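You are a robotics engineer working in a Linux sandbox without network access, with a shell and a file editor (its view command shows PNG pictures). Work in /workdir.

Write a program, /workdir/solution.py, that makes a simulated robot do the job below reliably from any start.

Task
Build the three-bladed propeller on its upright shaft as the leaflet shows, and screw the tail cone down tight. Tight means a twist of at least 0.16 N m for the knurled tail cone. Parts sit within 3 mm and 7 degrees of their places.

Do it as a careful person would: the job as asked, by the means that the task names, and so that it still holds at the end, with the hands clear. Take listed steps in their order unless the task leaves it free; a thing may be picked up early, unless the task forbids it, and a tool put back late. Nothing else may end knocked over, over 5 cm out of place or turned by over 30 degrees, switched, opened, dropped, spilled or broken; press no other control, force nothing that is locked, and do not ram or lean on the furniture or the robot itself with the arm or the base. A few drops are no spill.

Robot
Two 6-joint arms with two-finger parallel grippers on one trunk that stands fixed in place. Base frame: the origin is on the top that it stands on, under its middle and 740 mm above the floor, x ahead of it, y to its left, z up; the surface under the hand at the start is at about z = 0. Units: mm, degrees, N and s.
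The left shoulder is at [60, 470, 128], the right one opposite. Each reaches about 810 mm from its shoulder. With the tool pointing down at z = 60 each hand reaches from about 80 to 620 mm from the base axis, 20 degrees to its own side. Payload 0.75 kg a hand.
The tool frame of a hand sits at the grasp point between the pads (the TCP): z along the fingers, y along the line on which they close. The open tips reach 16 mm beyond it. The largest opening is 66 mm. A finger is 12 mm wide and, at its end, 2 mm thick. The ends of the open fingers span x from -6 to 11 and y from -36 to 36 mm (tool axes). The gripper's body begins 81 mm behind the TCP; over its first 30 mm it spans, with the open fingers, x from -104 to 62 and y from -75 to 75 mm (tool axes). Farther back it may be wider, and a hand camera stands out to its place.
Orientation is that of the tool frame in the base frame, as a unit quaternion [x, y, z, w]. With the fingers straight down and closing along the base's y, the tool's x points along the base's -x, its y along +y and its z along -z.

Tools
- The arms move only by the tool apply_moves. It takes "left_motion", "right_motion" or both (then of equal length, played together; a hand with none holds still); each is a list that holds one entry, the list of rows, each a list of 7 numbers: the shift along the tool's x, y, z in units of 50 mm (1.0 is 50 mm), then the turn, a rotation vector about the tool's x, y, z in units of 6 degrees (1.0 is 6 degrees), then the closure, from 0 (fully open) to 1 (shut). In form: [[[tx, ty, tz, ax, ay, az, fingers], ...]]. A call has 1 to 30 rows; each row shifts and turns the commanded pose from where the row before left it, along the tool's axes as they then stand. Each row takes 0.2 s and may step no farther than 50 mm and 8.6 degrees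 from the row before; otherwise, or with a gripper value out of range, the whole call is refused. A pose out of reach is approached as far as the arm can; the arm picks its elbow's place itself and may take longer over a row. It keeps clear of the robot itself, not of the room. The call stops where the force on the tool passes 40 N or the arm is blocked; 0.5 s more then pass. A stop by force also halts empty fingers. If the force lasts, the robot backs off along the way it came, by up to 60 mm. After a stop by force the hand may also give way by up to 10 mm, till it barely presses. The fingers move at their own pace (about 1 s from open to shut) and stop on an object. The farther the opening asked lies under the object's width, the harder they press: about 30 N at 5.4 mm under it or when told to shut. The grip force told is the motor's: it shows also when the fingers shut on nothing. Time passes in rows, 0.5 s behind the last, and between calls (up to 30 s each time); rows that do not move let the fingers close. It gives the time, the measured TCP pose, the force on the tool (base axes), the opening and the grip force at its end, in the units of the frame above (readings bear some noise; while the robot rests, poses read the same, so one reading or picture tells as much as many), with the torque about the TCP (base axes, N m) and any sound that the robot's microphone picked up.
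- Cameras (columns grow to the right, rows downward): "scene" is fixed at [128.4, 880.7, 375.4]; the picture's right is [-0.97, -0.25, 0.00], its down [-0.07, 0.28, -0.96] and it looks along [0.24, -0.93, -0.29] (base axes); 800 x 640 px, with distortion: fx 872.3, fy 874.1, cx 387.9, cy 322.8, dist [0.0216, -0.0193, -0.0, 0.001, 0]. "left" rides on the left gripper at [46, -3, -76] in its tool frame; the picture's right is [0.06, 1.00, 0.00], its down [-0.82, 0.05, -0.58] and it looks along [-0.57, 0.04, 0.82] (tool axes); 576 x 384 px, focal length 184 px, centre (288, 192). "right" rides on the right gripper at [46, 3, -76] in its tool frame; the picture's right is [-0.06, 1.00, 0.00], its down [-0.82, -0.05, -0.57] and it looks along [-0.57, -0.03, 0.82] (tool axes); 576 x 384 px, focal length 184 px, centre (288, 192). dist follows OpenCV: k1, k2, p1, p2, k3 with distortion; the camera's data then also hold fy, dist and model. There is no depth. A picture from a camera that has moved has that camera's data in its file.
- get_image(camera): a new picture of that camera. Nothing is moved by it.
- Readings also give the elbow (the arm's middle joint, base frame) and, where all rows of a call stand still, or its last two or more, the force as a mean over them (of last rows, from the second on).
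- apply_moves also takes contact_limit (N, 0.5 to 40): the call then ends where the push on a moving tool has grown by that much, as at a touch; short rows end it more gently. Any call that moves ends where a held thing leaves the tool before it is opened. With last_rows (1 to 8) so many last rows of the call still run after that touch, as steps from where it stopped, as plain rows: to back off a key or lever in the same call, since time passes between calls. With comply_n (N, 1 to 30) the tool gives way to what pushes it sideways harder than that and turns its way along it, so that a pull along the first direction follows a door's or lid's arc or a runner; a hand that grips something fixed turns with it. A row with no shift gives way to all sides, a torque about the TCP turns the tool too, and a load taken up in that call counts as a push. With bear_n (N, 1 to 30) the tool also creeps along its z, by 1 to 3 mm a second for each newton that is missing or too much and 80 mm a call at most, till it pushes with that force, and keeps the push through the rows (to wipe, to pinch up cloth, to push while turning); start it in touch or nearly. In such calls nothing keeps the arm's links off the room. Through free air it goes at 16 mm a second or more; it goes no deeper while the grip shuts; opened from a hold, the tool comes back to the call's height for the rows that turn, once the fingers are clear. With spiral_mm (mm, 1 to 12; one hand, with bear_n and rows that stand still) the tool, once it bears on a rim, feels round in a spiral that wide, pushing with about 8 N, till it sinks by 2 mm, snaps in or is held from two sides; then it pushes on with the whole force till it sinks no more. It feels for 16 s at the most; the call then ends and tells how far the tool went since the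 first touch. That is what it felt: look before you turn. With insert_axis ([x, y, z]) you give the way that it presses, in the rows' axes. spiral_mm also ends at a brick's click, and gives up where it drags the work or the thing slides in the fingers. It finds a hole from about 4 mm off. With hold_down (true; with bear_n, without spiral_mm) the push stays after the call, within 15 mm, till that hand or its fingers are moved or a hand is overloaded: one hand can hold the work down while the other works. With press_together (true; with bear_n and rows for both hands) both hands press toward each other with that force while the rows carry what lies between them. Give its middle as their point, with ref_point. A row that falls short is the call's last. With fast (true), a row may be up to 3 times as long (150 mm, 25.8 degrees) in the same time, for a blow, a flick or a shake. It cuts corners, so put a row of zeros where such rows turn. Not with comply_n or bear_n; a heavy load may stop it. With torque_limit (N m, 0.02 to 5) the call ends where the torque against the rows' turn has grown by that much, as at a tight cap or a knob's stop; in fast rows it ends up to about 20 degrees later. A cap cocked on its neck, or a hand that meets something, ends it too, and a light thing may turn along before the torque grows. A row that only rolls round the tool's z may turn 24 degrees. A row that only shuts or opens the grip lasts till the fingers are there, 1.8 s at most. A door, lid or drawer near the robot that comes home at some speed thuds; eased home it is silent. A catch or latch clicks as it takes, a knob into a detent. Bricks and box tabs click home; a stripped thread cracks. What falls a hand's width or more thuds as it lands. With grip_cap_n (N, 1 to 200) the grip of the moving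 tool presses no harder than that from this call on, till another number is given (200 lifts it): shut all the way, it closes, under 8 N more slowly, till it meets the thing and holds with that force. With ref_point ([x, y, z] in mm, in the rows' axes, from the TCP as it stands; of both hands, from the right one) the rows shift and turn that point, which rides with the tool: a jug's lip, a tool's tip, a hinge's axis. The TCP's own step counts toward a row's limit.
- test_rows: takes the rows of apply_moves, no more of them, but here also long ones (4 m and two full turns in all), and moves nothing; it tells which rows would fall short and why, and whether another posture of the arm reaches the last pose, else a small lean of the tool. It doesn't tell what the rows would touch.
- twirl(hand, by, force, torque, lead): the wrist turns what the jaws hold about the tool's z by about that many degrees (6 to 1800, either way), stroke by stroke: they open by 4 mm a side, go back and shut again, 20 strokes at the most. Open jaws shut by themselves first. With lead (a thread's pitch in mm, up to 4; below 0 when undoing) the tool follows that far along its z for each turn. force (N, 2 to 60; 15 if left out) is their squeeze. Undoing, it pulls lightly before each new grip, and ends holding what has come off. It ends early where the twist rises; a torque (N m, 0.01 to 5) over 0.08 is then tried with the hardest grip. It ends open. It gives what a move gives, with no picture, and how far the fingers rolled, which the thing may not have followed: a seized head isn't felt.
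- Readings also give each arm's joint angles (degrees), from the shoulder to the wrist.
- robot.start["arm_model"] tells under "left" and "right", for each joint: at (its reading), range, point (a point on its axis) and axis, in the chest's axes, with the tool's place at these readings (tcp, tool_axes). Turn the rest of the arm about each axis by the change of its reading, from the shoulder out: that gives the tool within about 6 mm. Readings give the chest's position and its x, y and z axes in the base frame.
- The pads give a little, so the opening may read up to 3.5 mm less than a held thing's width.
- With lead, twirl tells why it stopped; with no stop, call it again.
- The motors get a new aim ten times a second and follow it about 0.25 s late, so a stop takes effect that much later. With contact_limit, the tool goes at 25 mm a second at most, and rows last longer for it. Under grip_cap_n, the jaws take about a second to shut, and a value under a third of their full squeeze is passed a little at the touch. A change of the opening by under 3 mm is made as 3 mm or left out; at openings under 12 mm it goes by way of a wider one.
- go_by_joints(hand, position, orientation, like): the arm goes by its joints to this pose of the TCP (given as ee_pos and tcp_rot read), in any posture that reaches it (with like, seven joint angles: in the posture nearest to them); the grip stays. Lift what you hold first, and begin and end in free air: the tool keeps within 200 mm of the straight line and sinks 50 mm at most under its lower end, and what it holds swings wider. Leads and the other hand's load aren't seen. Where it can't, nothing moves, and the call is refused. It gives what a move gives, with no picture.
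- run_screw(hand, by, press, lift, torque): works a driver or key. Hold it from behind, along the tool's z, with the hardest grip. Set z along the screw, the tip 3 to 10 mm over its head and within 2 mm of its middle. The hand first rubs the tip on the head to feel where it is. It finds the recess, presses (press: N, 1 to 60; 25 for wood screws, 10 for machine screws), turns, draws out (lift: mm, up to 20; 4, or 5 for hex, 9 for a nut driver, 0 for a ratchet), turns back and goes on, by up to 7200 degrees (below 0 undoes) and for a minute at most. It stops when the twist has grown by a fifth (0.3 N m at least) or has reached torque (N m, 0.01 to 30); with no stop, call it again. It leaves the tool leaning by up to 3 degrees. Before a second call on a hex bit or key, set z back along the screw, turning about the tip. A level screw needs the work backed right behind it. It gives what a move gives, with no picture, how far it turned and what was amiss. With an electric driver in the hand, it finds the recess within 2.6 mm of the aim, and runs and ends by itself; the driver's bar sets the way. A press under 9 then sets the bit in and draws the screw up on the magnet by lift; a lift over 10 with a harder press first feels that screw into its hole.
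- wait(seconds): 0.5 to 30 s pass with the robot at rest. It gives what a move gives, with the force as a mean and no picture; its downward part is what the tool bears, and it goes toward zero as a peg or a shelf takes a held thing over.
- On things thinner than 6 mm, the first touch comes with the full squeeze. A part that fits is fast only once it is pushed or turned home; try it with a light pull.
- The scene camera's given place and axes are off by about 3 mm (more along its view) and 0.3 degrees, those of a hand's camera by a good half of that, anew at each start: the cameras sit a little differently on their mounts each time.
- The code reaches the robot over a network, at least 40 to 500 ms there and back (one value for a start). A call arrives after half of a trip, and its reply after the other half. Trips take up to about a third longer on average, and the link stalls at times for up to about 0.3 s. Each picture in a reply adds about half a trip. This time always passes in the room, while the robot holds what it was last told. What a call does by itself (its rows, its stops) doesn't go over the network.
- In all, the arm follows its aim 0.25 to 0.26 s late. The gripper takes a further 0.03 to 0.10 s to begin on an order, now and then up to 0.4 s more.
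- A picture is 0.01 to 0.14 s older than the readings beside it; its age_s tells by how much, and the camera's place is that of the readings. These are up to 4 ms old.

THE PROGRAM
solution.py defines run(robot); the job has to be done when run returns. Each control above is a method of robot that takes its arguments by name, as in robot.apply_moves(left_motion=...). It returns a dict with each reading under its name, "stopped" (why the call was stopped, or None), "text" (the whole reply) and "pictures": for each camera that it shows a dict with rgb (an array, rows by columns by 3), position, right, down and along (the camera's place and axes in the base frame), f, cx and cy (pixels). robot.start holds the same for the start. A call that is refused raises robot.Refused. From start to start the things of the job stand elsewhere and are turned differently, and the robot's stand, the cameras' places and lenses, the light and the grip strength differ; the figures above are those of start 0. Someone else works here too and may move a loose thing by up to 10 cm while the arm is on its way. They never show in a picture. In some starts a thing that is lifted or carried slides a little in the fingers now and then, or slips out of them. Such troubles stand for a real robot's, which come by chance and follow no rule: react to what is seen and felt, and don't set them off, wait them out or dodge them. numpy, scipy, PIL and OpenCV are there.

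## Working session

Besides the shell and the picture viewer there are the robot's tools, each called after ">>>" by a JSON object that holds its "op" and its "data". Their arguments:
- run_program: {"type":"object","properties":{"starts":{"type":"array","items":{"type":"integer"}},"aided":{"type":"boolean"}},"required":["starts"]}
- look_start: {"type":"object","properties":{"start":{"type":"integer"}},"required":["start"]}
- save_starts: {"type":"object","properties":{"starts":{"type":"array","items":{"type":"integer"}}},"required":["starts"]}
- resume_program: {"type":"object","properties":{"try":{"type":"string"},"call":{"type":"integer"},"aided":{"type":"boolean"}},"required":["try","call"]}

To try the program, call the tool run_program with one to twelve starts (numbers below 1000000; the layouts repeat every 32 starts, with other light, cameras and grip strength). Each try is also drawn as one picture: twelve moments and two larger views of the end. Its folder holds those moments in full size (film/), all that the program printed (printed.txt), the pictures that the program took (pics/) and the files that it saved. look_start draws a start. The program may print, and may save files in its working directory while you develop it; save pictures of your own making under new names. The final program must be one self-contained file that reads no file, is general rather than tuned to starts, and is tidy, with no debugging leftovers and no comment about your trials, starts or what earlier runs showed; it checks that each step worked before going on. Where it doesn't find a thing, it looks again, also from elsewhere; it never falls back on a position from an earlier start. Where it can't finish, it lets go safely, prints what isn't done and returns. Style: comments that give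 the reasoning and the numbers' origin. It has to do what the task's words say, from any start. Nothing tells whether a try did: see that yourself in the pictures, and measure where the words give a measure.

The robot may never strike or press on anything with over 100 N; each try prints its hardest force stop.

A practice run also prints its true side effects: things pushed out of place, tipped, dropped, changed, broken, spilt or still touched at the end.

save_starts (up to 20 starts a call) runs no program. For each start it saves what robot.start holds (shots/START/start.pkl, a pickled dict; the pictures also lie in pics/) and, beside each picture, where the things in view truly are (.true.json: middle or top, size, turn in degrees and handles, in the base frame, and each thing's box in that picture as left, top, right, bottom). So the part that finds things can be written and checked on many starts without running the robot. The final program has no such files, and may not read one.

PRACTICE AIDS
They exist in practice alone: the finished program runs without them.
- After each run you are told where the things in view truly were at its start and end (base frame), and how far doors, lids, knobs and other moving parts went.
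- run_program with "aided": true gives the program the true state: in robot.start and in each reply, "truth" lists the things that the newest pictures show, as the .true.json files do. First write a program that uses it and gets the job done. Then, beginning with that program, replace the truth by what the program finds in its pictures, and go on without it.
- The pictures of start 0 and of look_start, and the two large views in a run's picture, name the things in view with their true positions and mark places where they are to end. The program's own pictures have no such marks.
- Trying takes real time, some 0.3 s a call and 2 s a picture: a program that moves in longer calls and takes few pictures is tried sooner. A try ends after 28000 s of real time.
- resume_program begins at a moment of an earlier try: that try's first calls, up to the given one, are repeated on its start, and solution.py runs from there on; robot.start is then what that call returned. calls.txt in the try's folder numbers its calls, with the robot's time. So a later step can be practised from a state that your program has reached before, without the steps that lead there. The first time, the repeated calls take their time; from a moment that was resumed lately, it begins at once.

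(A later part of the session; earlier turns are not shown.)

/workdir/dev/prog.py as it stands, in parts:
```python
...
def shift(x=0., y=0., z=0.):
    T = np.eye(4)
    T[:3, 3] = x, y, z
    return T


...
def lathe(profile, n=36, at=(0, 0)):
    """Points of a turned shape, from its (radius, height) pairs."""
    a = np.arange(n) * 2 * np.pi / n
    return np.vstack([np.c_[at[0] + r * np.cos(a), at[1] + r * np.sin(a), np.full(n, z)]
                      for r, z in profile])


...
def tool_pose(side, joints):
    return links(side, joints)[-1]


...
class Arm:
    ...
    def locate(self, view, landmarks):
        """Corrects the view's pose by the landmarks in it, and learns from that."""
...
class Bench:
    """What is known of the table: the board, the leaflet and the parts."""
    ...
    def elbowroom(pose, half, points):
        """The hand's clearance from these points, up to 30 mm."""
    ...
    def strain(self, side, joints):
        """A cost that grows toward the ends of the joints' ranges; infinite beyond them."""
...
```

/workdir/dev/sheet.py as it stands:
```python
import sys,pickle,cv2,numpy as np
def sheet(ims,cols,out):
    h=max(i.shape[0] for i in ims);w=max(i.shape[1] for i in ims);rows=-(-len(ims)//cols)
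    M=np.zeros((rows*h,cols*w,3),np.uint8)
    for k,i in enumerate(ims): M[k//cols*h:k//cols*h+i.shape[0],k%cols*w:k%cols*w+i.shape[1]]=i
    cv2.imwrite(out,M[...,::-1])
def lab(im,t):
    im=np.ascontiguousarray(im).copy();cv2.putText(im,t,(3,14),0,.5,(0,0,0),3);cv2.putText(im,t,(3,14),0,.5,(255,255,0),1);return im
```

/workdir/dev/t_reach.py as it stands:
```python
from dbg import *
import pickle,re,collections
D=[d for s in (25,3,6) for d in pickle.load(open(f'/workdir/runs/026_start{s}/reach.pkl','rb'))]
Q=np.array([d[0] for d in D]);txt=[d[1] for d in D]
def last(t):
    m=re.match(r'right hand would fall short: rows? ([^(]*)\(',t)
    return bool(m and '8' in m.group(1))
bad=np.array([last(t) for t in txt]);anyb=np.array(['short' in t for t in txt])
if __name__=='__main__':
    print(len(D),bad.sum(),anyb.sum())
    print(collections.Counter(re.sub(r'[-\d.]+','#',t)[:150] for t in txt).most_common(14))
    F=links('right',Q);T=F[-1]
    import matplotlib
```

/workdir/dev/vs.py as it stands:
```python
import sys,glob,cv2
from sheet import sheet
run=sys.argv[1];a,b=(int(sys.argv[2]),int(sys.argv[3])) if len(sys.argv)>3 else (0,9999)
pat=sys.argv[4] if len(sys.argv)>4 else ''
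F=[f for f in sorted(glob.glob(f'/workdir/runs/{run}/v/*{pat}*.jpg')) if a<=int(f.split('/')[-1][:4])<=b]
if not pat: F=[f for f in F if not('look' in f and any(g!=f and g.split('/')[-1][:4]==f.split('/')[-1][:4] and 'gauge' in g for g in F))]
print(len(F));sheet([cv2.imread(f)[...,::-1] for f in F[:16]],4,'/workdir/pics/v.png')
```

View /workdir/pics/v.png

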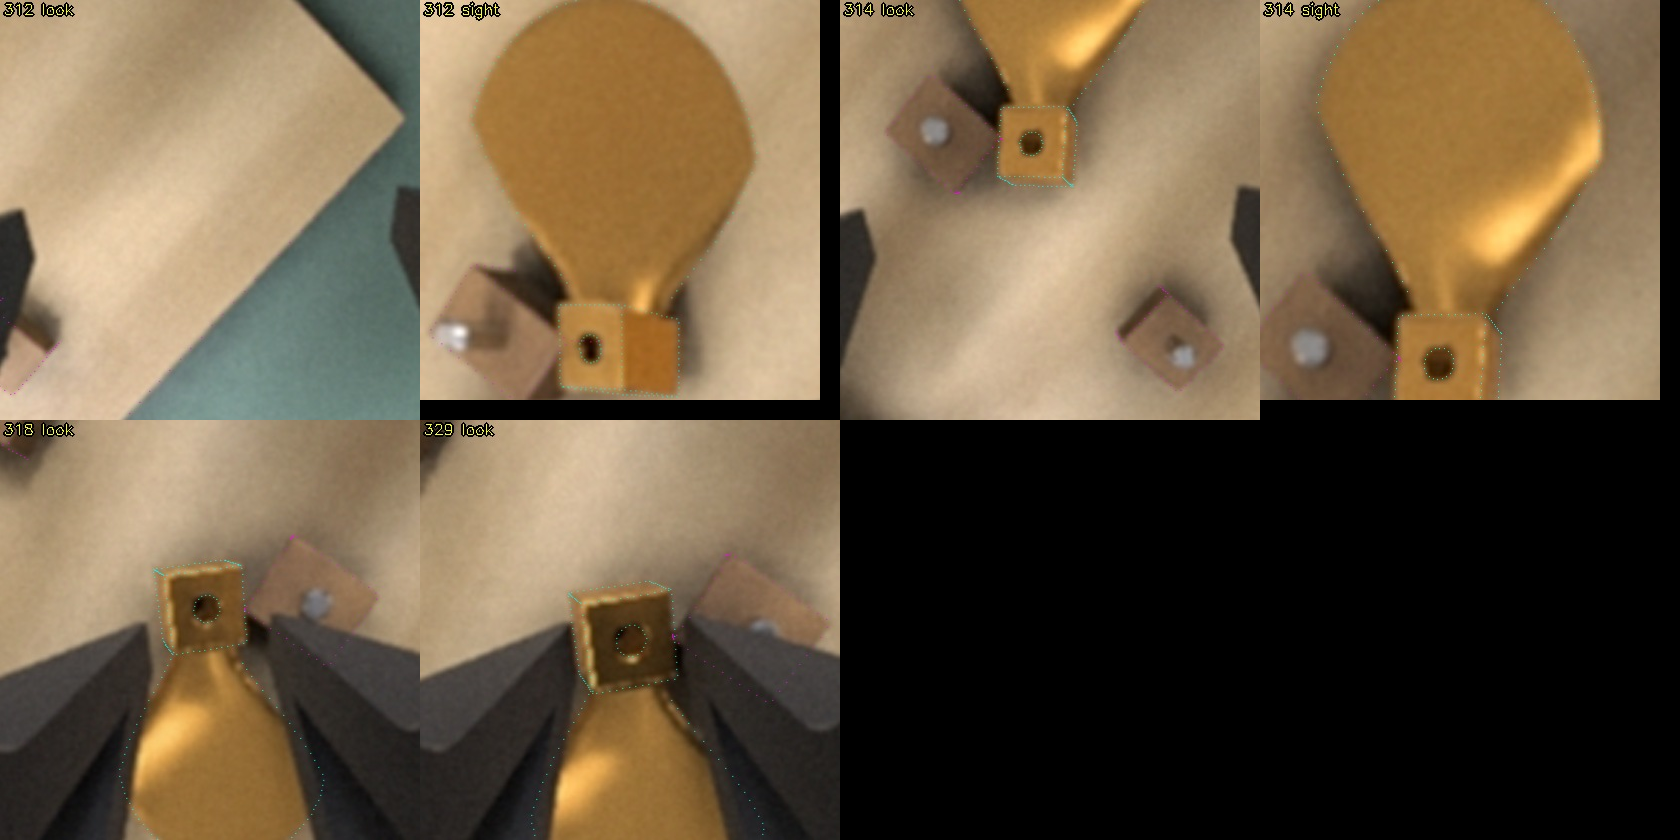

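```bash
cd /workdir/dev && python3 vs.py 024_start26 396 404; grep -h "sight cone" ../runs/02[24]_start*/log.txt | cut -c1-100
```

```text
4
[489 735s] sight cone 0.80 [ 437.6 -113.8   32. ] tilt 106.5 xhead 70.3 zhead -102
[514 800s] sight cone 0.58 [190.8 -86.8   0.7] tilt 0.1 xhead -0.0 zhead -168
[385 564s] sight cone 0.84 [ 375.7 -180.3   30.6] tilt 104.1 xhead -93.2 zhead 90
[405 637s] sight cone 0.52 [208.3  52.2  12.2] tilt 0.0 xhead -0.0 zhead -131
[470 732s] sight cone 0.48 [204.9  34.9  12.4] tilt 0.1 xhead -0.0 zhead -120
[535 835s] sight cone 0.46 [196.2  24.7  12.2] tilt 0.1 xhead 0.0 zhead -79
[600 945s] sight cone 0.44 [193.2  37.8  12.3] tilt 0.0 xhead 0.0 zhead -125
[666 1021s] sight cone 0.43 [186.3  31.8  12.1] tilt 0.1 xhead 0.0 zhead 153
[690 1108s] sight cone 0.51 [207.   45.7  12.2] tilt 0.0 xhead 0.0 zhead -156
[755 1206s] sight cone 0.47 [200.2  36.1  12.2] tilt 0.0 xhead -0.0 zhead -157
[820 1309s] sight cone 0.44 [198.9  48.3  12.2] tilt 0.0 xhead -0.0 zhead -93
[887 1421s] sight cone 0.50 [191.5  37.8  12.4] tilt 0.0 xhead 0.0 zhead -144
[953 1501s] sight cone 0.46 [184.3  31.2  12.5] tilt 0.1 xhead 0.0 zhead -72
[974 1581s] sight cone 0.58 [208.6  46.6  12.2] tilt 0.0 xhead -0.0 zhead -121
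[1039 1680s] sight cone 0.49 [203.1  31.7  12.3] tilt 0.1 xhead -0.0 zhead -91
[1104 1784s] sight cone 0.43 [201.   44.2  12.2] tilt 0.0 xhead -0.0 zhead -119
[367 621s] sight cone 0.91 [431.7 273.5  32.2] tilt 107.0 xhead 82.2 zhead -98
[392 686s] sight cone 0.51 [181.8  85.3   0.4] tilt 0.1 xhead -0.0 zhead -88
[581 874s] sight cone 0.82 [421.  147.3  31.7] tilt 107.2 xhead -14.0 zhead 159
[605 946s] sight cone 0.48 [171.5  22.6   0.2] tilt 0.0 xhead 0.0 zhead 15
[393 621s] sight cone 0.90 [ 470.2 -140.    20.6] tilt 109.3 xhead 42.1 zhead -135
[419 702s] sight cone 0.85 [204.6  48.6  31.8] tilt 106.3 xhead 176.1 zhead 3
[444 764s] sight cone 0.50 [221.1  49.3  12.3] tilt 0.1 xhead -0.0 zhead 55
[375 584s] sight cone 0.83 [ 409.8 -135.8   32.2] tilt 106.7 xhead 37.9 zhead -135
[447 670s] sight cone 0.61 [ 137.7 -102.8    0.7] tilt 0.1 xhead -0.0 zhead 81
[424 711s] sight cone 0.87 [390.3 250.8  31.5] tilt 105.4 xhead -125.5 zhead 66
[449 783s] sight cone 0.54 [179.7  86.    0.9] tilt 0.2 xhead -0.0 zhead 32
[388 602s] sight cone 0.67 [451.1 183.2  31.7] tilt 104.5 xhead 122.7 zhead -55
[412 667s] sight cone 0.72 [209.2 -23.5  19.8] tilt 107.3 xhead 36.6 zhead -149
[436 725s] sight cone 0.53 [190.9 -27.6   0.3] tilt 0.1 xhead 0.0 zhead -71
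[530 973s] sight cone 0.73 [503.4 121.3  17.8] tilt 100.4 xhead -109.1 zhead 72
[554 1059s] sight cone 0.79 [180.  105.1  20. ] tilt 106.5 xhead 95.5 zhead -87
[586 1122s] sight cone 0.51 [180.   91.7   1.1] tilt 0.3 xhead -0.0 zhead 34
[476 781s] sight cone 0.75 [402.6 112.3  31.3] tilt 105.7 xhead 1.2 zhead -180
[504 861s] sight cone 0.47 [224.7  49.   12.2] tilt 0.1 xhead -0.0 zhead 68
```

View /workdir/pics/v.png

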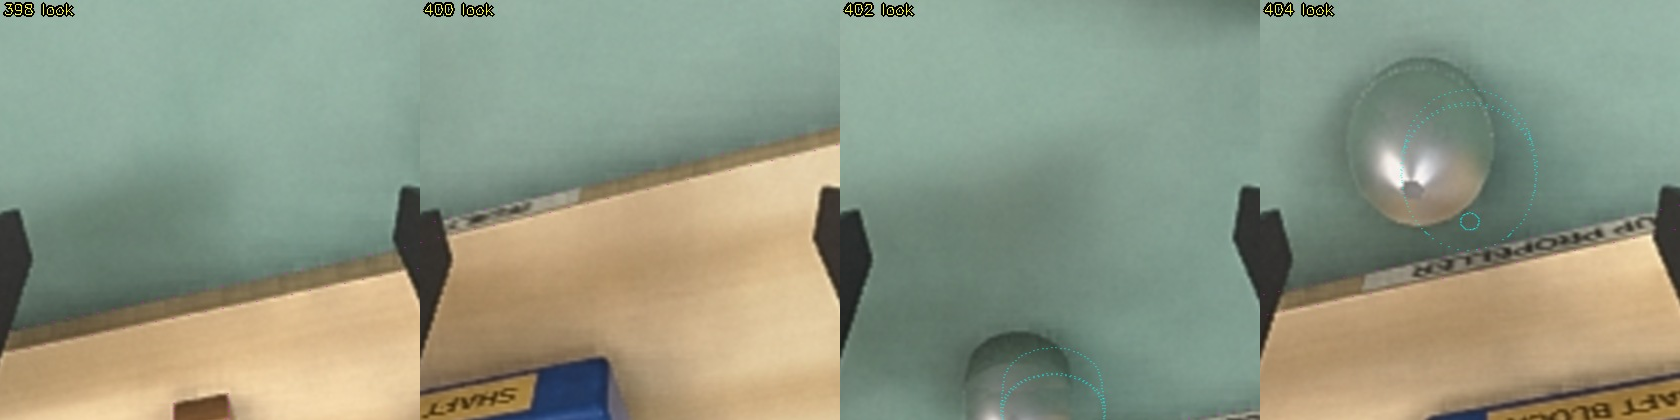

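```bash
cd /workdir && for s in 024_start2 024_start12 024_start26 024_start27 024_start30 024_start31 022_start7 022_start29; do grep -h " cone [0-9-]" runs/$s/log.txt | grep score | awk '{printf "%s(%s) ", $4,$6} END {print ""}'; done; grep -c "locate.*False" runs/024_start*/log.txt; cd dev;  python3 vs.py 024_start28 27 40
```

```text
8.55(0.64) 7.54(0.65) 6.47(0.60) 5.54(0.61) 4.49(0.63) 3.41(0.60) 2.47(0.61) 1.38(0.61) 1.12(0.58) 
8.52(0.59) 7.45(0.59) 6.54(0.63) 5.38(0.55) 4.39(0.61) 3.48(0.59) 2.22(0.58) 1.22(0.55) 1.11(0.51) 
8.71(0.64) 7.73(0.62) 6.63(0.61) 5.57(0.61) 4.61(0.59) 3.51(0.62) 2.62(0.63) 1.48(0.60) 1.34(0.61) 
9.33(0.67) 8.24(0.63) 7.17(0.65) 6.13(0.68) 5.07(0.66) 4.09(0.66) 3.06(0.65) 2.04(0.66) 1.77(0.66) 
8.74(0.63) 7.74(0.61) 6.73(0.62) 5.68(0.63) 4.74(0.62) 3.67(0.60) 2.68(0.61) 1.75(0.63) 1.41(0.62) 
8.49(0.61) 7.32(0.60) 6.45(0.58) 5.40(0.60) 4.51(0.59) 3.41(0.56) 2.46(0.59) 1.38(0.60) 1.10(0.60) 
8.91(0.67) 7.90(0.67) 6.82(0.63) 5.79(0.66) 4.73(0.69) 3.67(0.67) 2.64(0.67) 1.56(0.66) 1.36(0.65) 
8.67(0.58) 7.58(0.58) 6.57(0.61) 5.57(0.60) 4.43(0.58) 3.59(0.60) 2.45(0.57) 1.51(0.57) 1.10(0.56) 
runs/024_start12/log.txt:0
runs/024_start2/log.txt:1
runs/024_start25/log.txt:0
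runs/024_start26/log.txt:1
runs/024_start27/log.txt:0
runs/024_start28/log.txt:106
runs/024_start30/log.txt:5
runs/024_start31/log.txt:0
7
```

View /workdir/pics/v.png

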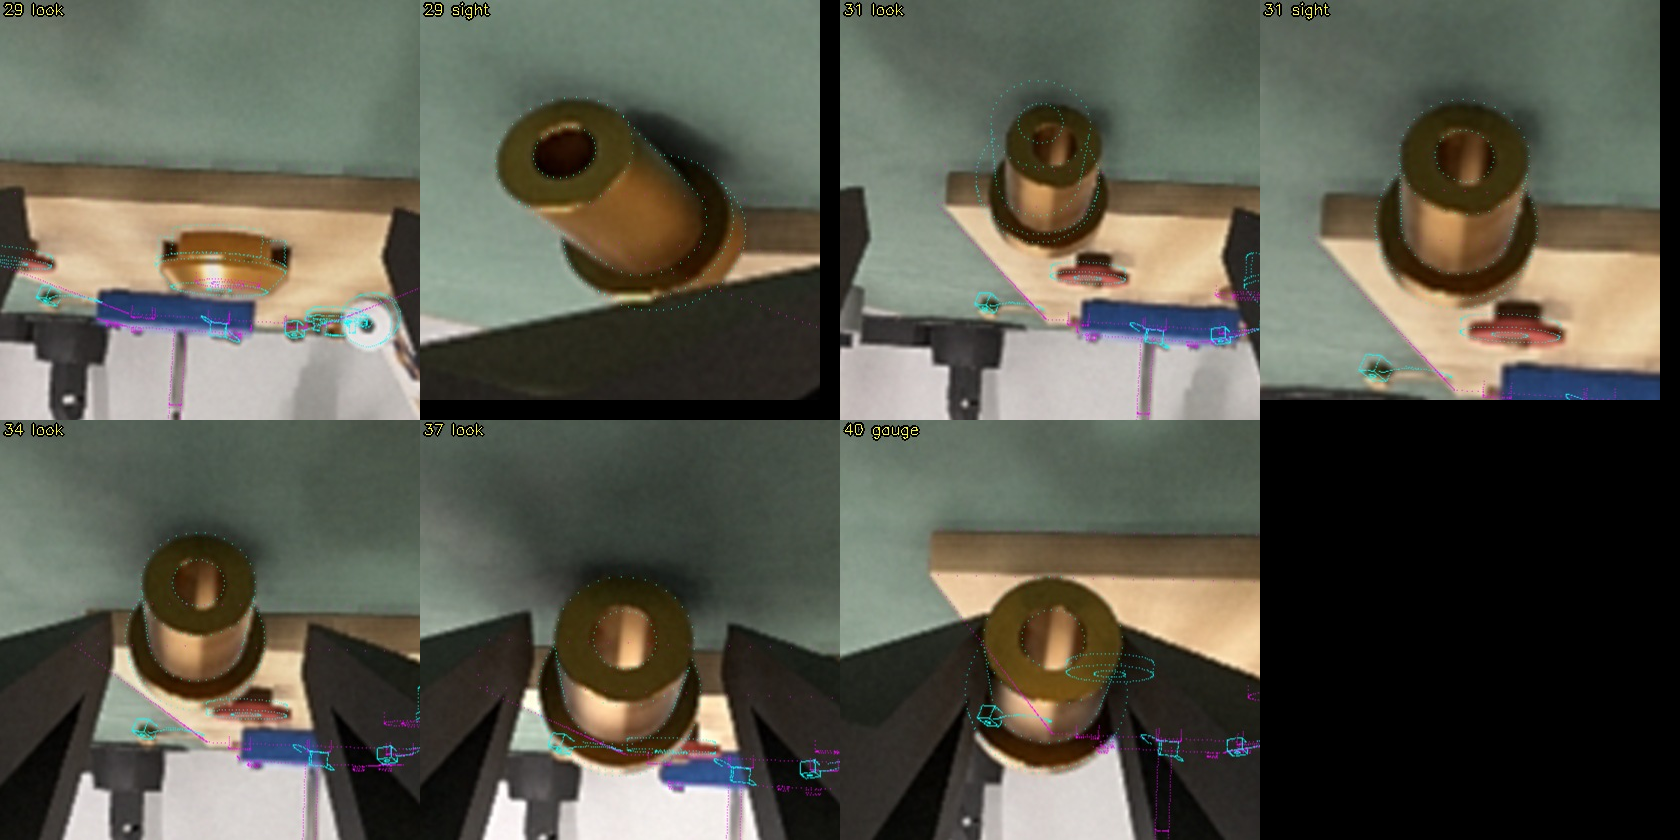

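```bash
cd /workdir/dev && export OMP_NUM_THREADS=1 OPENBLAS_NUM_THREADS=1 && cat > t_reach4.py <<'E'
from t_reach import *
T=tool_pose('right',Q);b=Bench();b.board=shift(300,-75)
ok=np.isfinite(b.strain('right',Q));print(ok.sum(),(ok&bad).sum())
def pts(tr,ped): return np.vstack([lathe(tr,40),lathe(ped,40,(60,-470))])
tr0=[(60, 10), (60, 30), (60, 50), (50, 70), (45, 90), (40, 110), (30, 140)]
for tr,ped in ((tr0,[(105, 10), (105, 25), (70, 45), (70, 70), (70, 100), (70, 130), (70, 170)]),
   (tr0,[(112,10),(112,35),(105,60),(92,85),(75,105),(70,130),(70,170)]),
   (tr0,[(118,10),(118,35),(112,60),(100,85),(82,105),(70,130),(70,170)]),
   (tr0,[(112,10),(112,35),(112,60),(100,85),(82,105),(60,130),(60,170)])):
    P=pts(tr,ped);er=np.array([Bench.elbowroom(t,20,P) for t in T[ok]])
    print([(th,int(((er>=th)&bad[ok]).sum()),int(((er<th)&~bad[ok]).sum())) for th in (-2,1,4,8,15)])
m=(er>=4)&bad[ok]
for q,t in list(zip(Q[ok][m],T[ok][m]))[:30]: print(q.round(),t[:3,3].round())
for lo in range(120,170,5): s=(Q[ok][:,2]>=lo)&(Q[ok][:,2]<lo+5)&(er>=4);print(lo,s.sum(),bad[ok][s].sum())
E
python3 t_reach4.py
```

```text
4234 460
[(-2, 226, 107), (1, 186, 136), (4, 154, 175), (8, 110, 255), (15, 52, 404)]
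[(-2, 158, 116), (1, 110, 144), (4, 74, 195), (8, 38, 295), (15, 7, 488)]
[(-2, 119, 126), (1, 76, 168), (4, 43, 224), (8, 16, 335), (15, 2, 559)]
[(-2, 131, 106), (1, 89, 151), (4, 53, 194), (8, 19, 297), (15, 2, 514)]
[112.   9. 108. -58.  75.   7.] [ 74. -65. 161.]
[  52.   -8.  144.   -9.   68. -100.] [ 170. -375.   37.]
[ 57.  -4. 144. -21.  73. 162.] [ 187. -400.   42.]
[ 34. -12. 143.   3.  70. 117.] [ 177. -377.   50.]
[ 52.  -3. 139.  -6.  86. 143.] [ 150. -389.   68.]
[  3. -31. 157.  25.  59. 100.] [ 189. -391.   56.]
[ 27. -33. 153.   5.  58.  72.] [ 188. -389.   62.]
[ 40. -22. 152.  -3.  54. -51.] [ 189. -373.   38.]
[  68.    0.  146.  -20.   69. -111.] [ 164. -379.   21.]
[ 25. -21. 155.  -8.  46.  73.] [ 218. -418.   24.]
[ 85.  -3. 144. -29.  82. -12.] [ 165. -367.   67.]
[113.  -3. 141. -24.  90.  -7.] [  94. -339.   86.]
[ 36. -12. 149.   1.  57.  85.] [ 184. -377.   21.]
[ 44.   9. 134.  13.  87.  51.] [ 125. -342.   51.]
[ 52.  15. 134.   3.  83. -67.] [ 136. -356.   22.]
[ 44. -22. 151.  -0.  59. -83.] [ 167. -368.   42.]
[ 41. -20. 146.  -3.  67.  92.] [ 182. -375.   61.]
[ 48. -27. 154.  -6.  52. -52.] [ 179. -364.   41.]
[  -4.    4.  136.   21.   94. -142.] [ 185. -407.   84.]
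[  62.  -21.  155.   -2.   46. -135.] [ 141. -327.   22.]
[ 47. -20. 153.   1.  51.  48.] [ 167. -352.   27.]
[ 48. -20. 155.   1.  45.  59.] [ 168. -345.   18.]
[ 38. -20. 147.  -6.  64. 120.] [ 190. -391.   53.]
[ 47. -33. 154.   3.  56. 109.] [ 160. -350.   60.]
[  5. -17. 145.  10.  74.  23.] [ 191. -427.   66.]
[ 29. -17. 149.  -2.  61.  73.] [ 196. -401.   39.]
[-10.   9. 144.  36.  79.   8.] [ 196. -375.   42.]
[  8. -37. 156.   3.  52. -85.] [ 217. -440.   60.]
[ 15. -16. 153.  20.  55. 107.] [ 187. -380.   24.]
[ 22. -25. 152.   3.  55. 124.] [ 206. -402.   45.]
120 269 0
125 334 0
130 353 3
135 368 7
140 335 9
145 266 13
150 168 15
155 61 5
160 17 0
165 0 0
```

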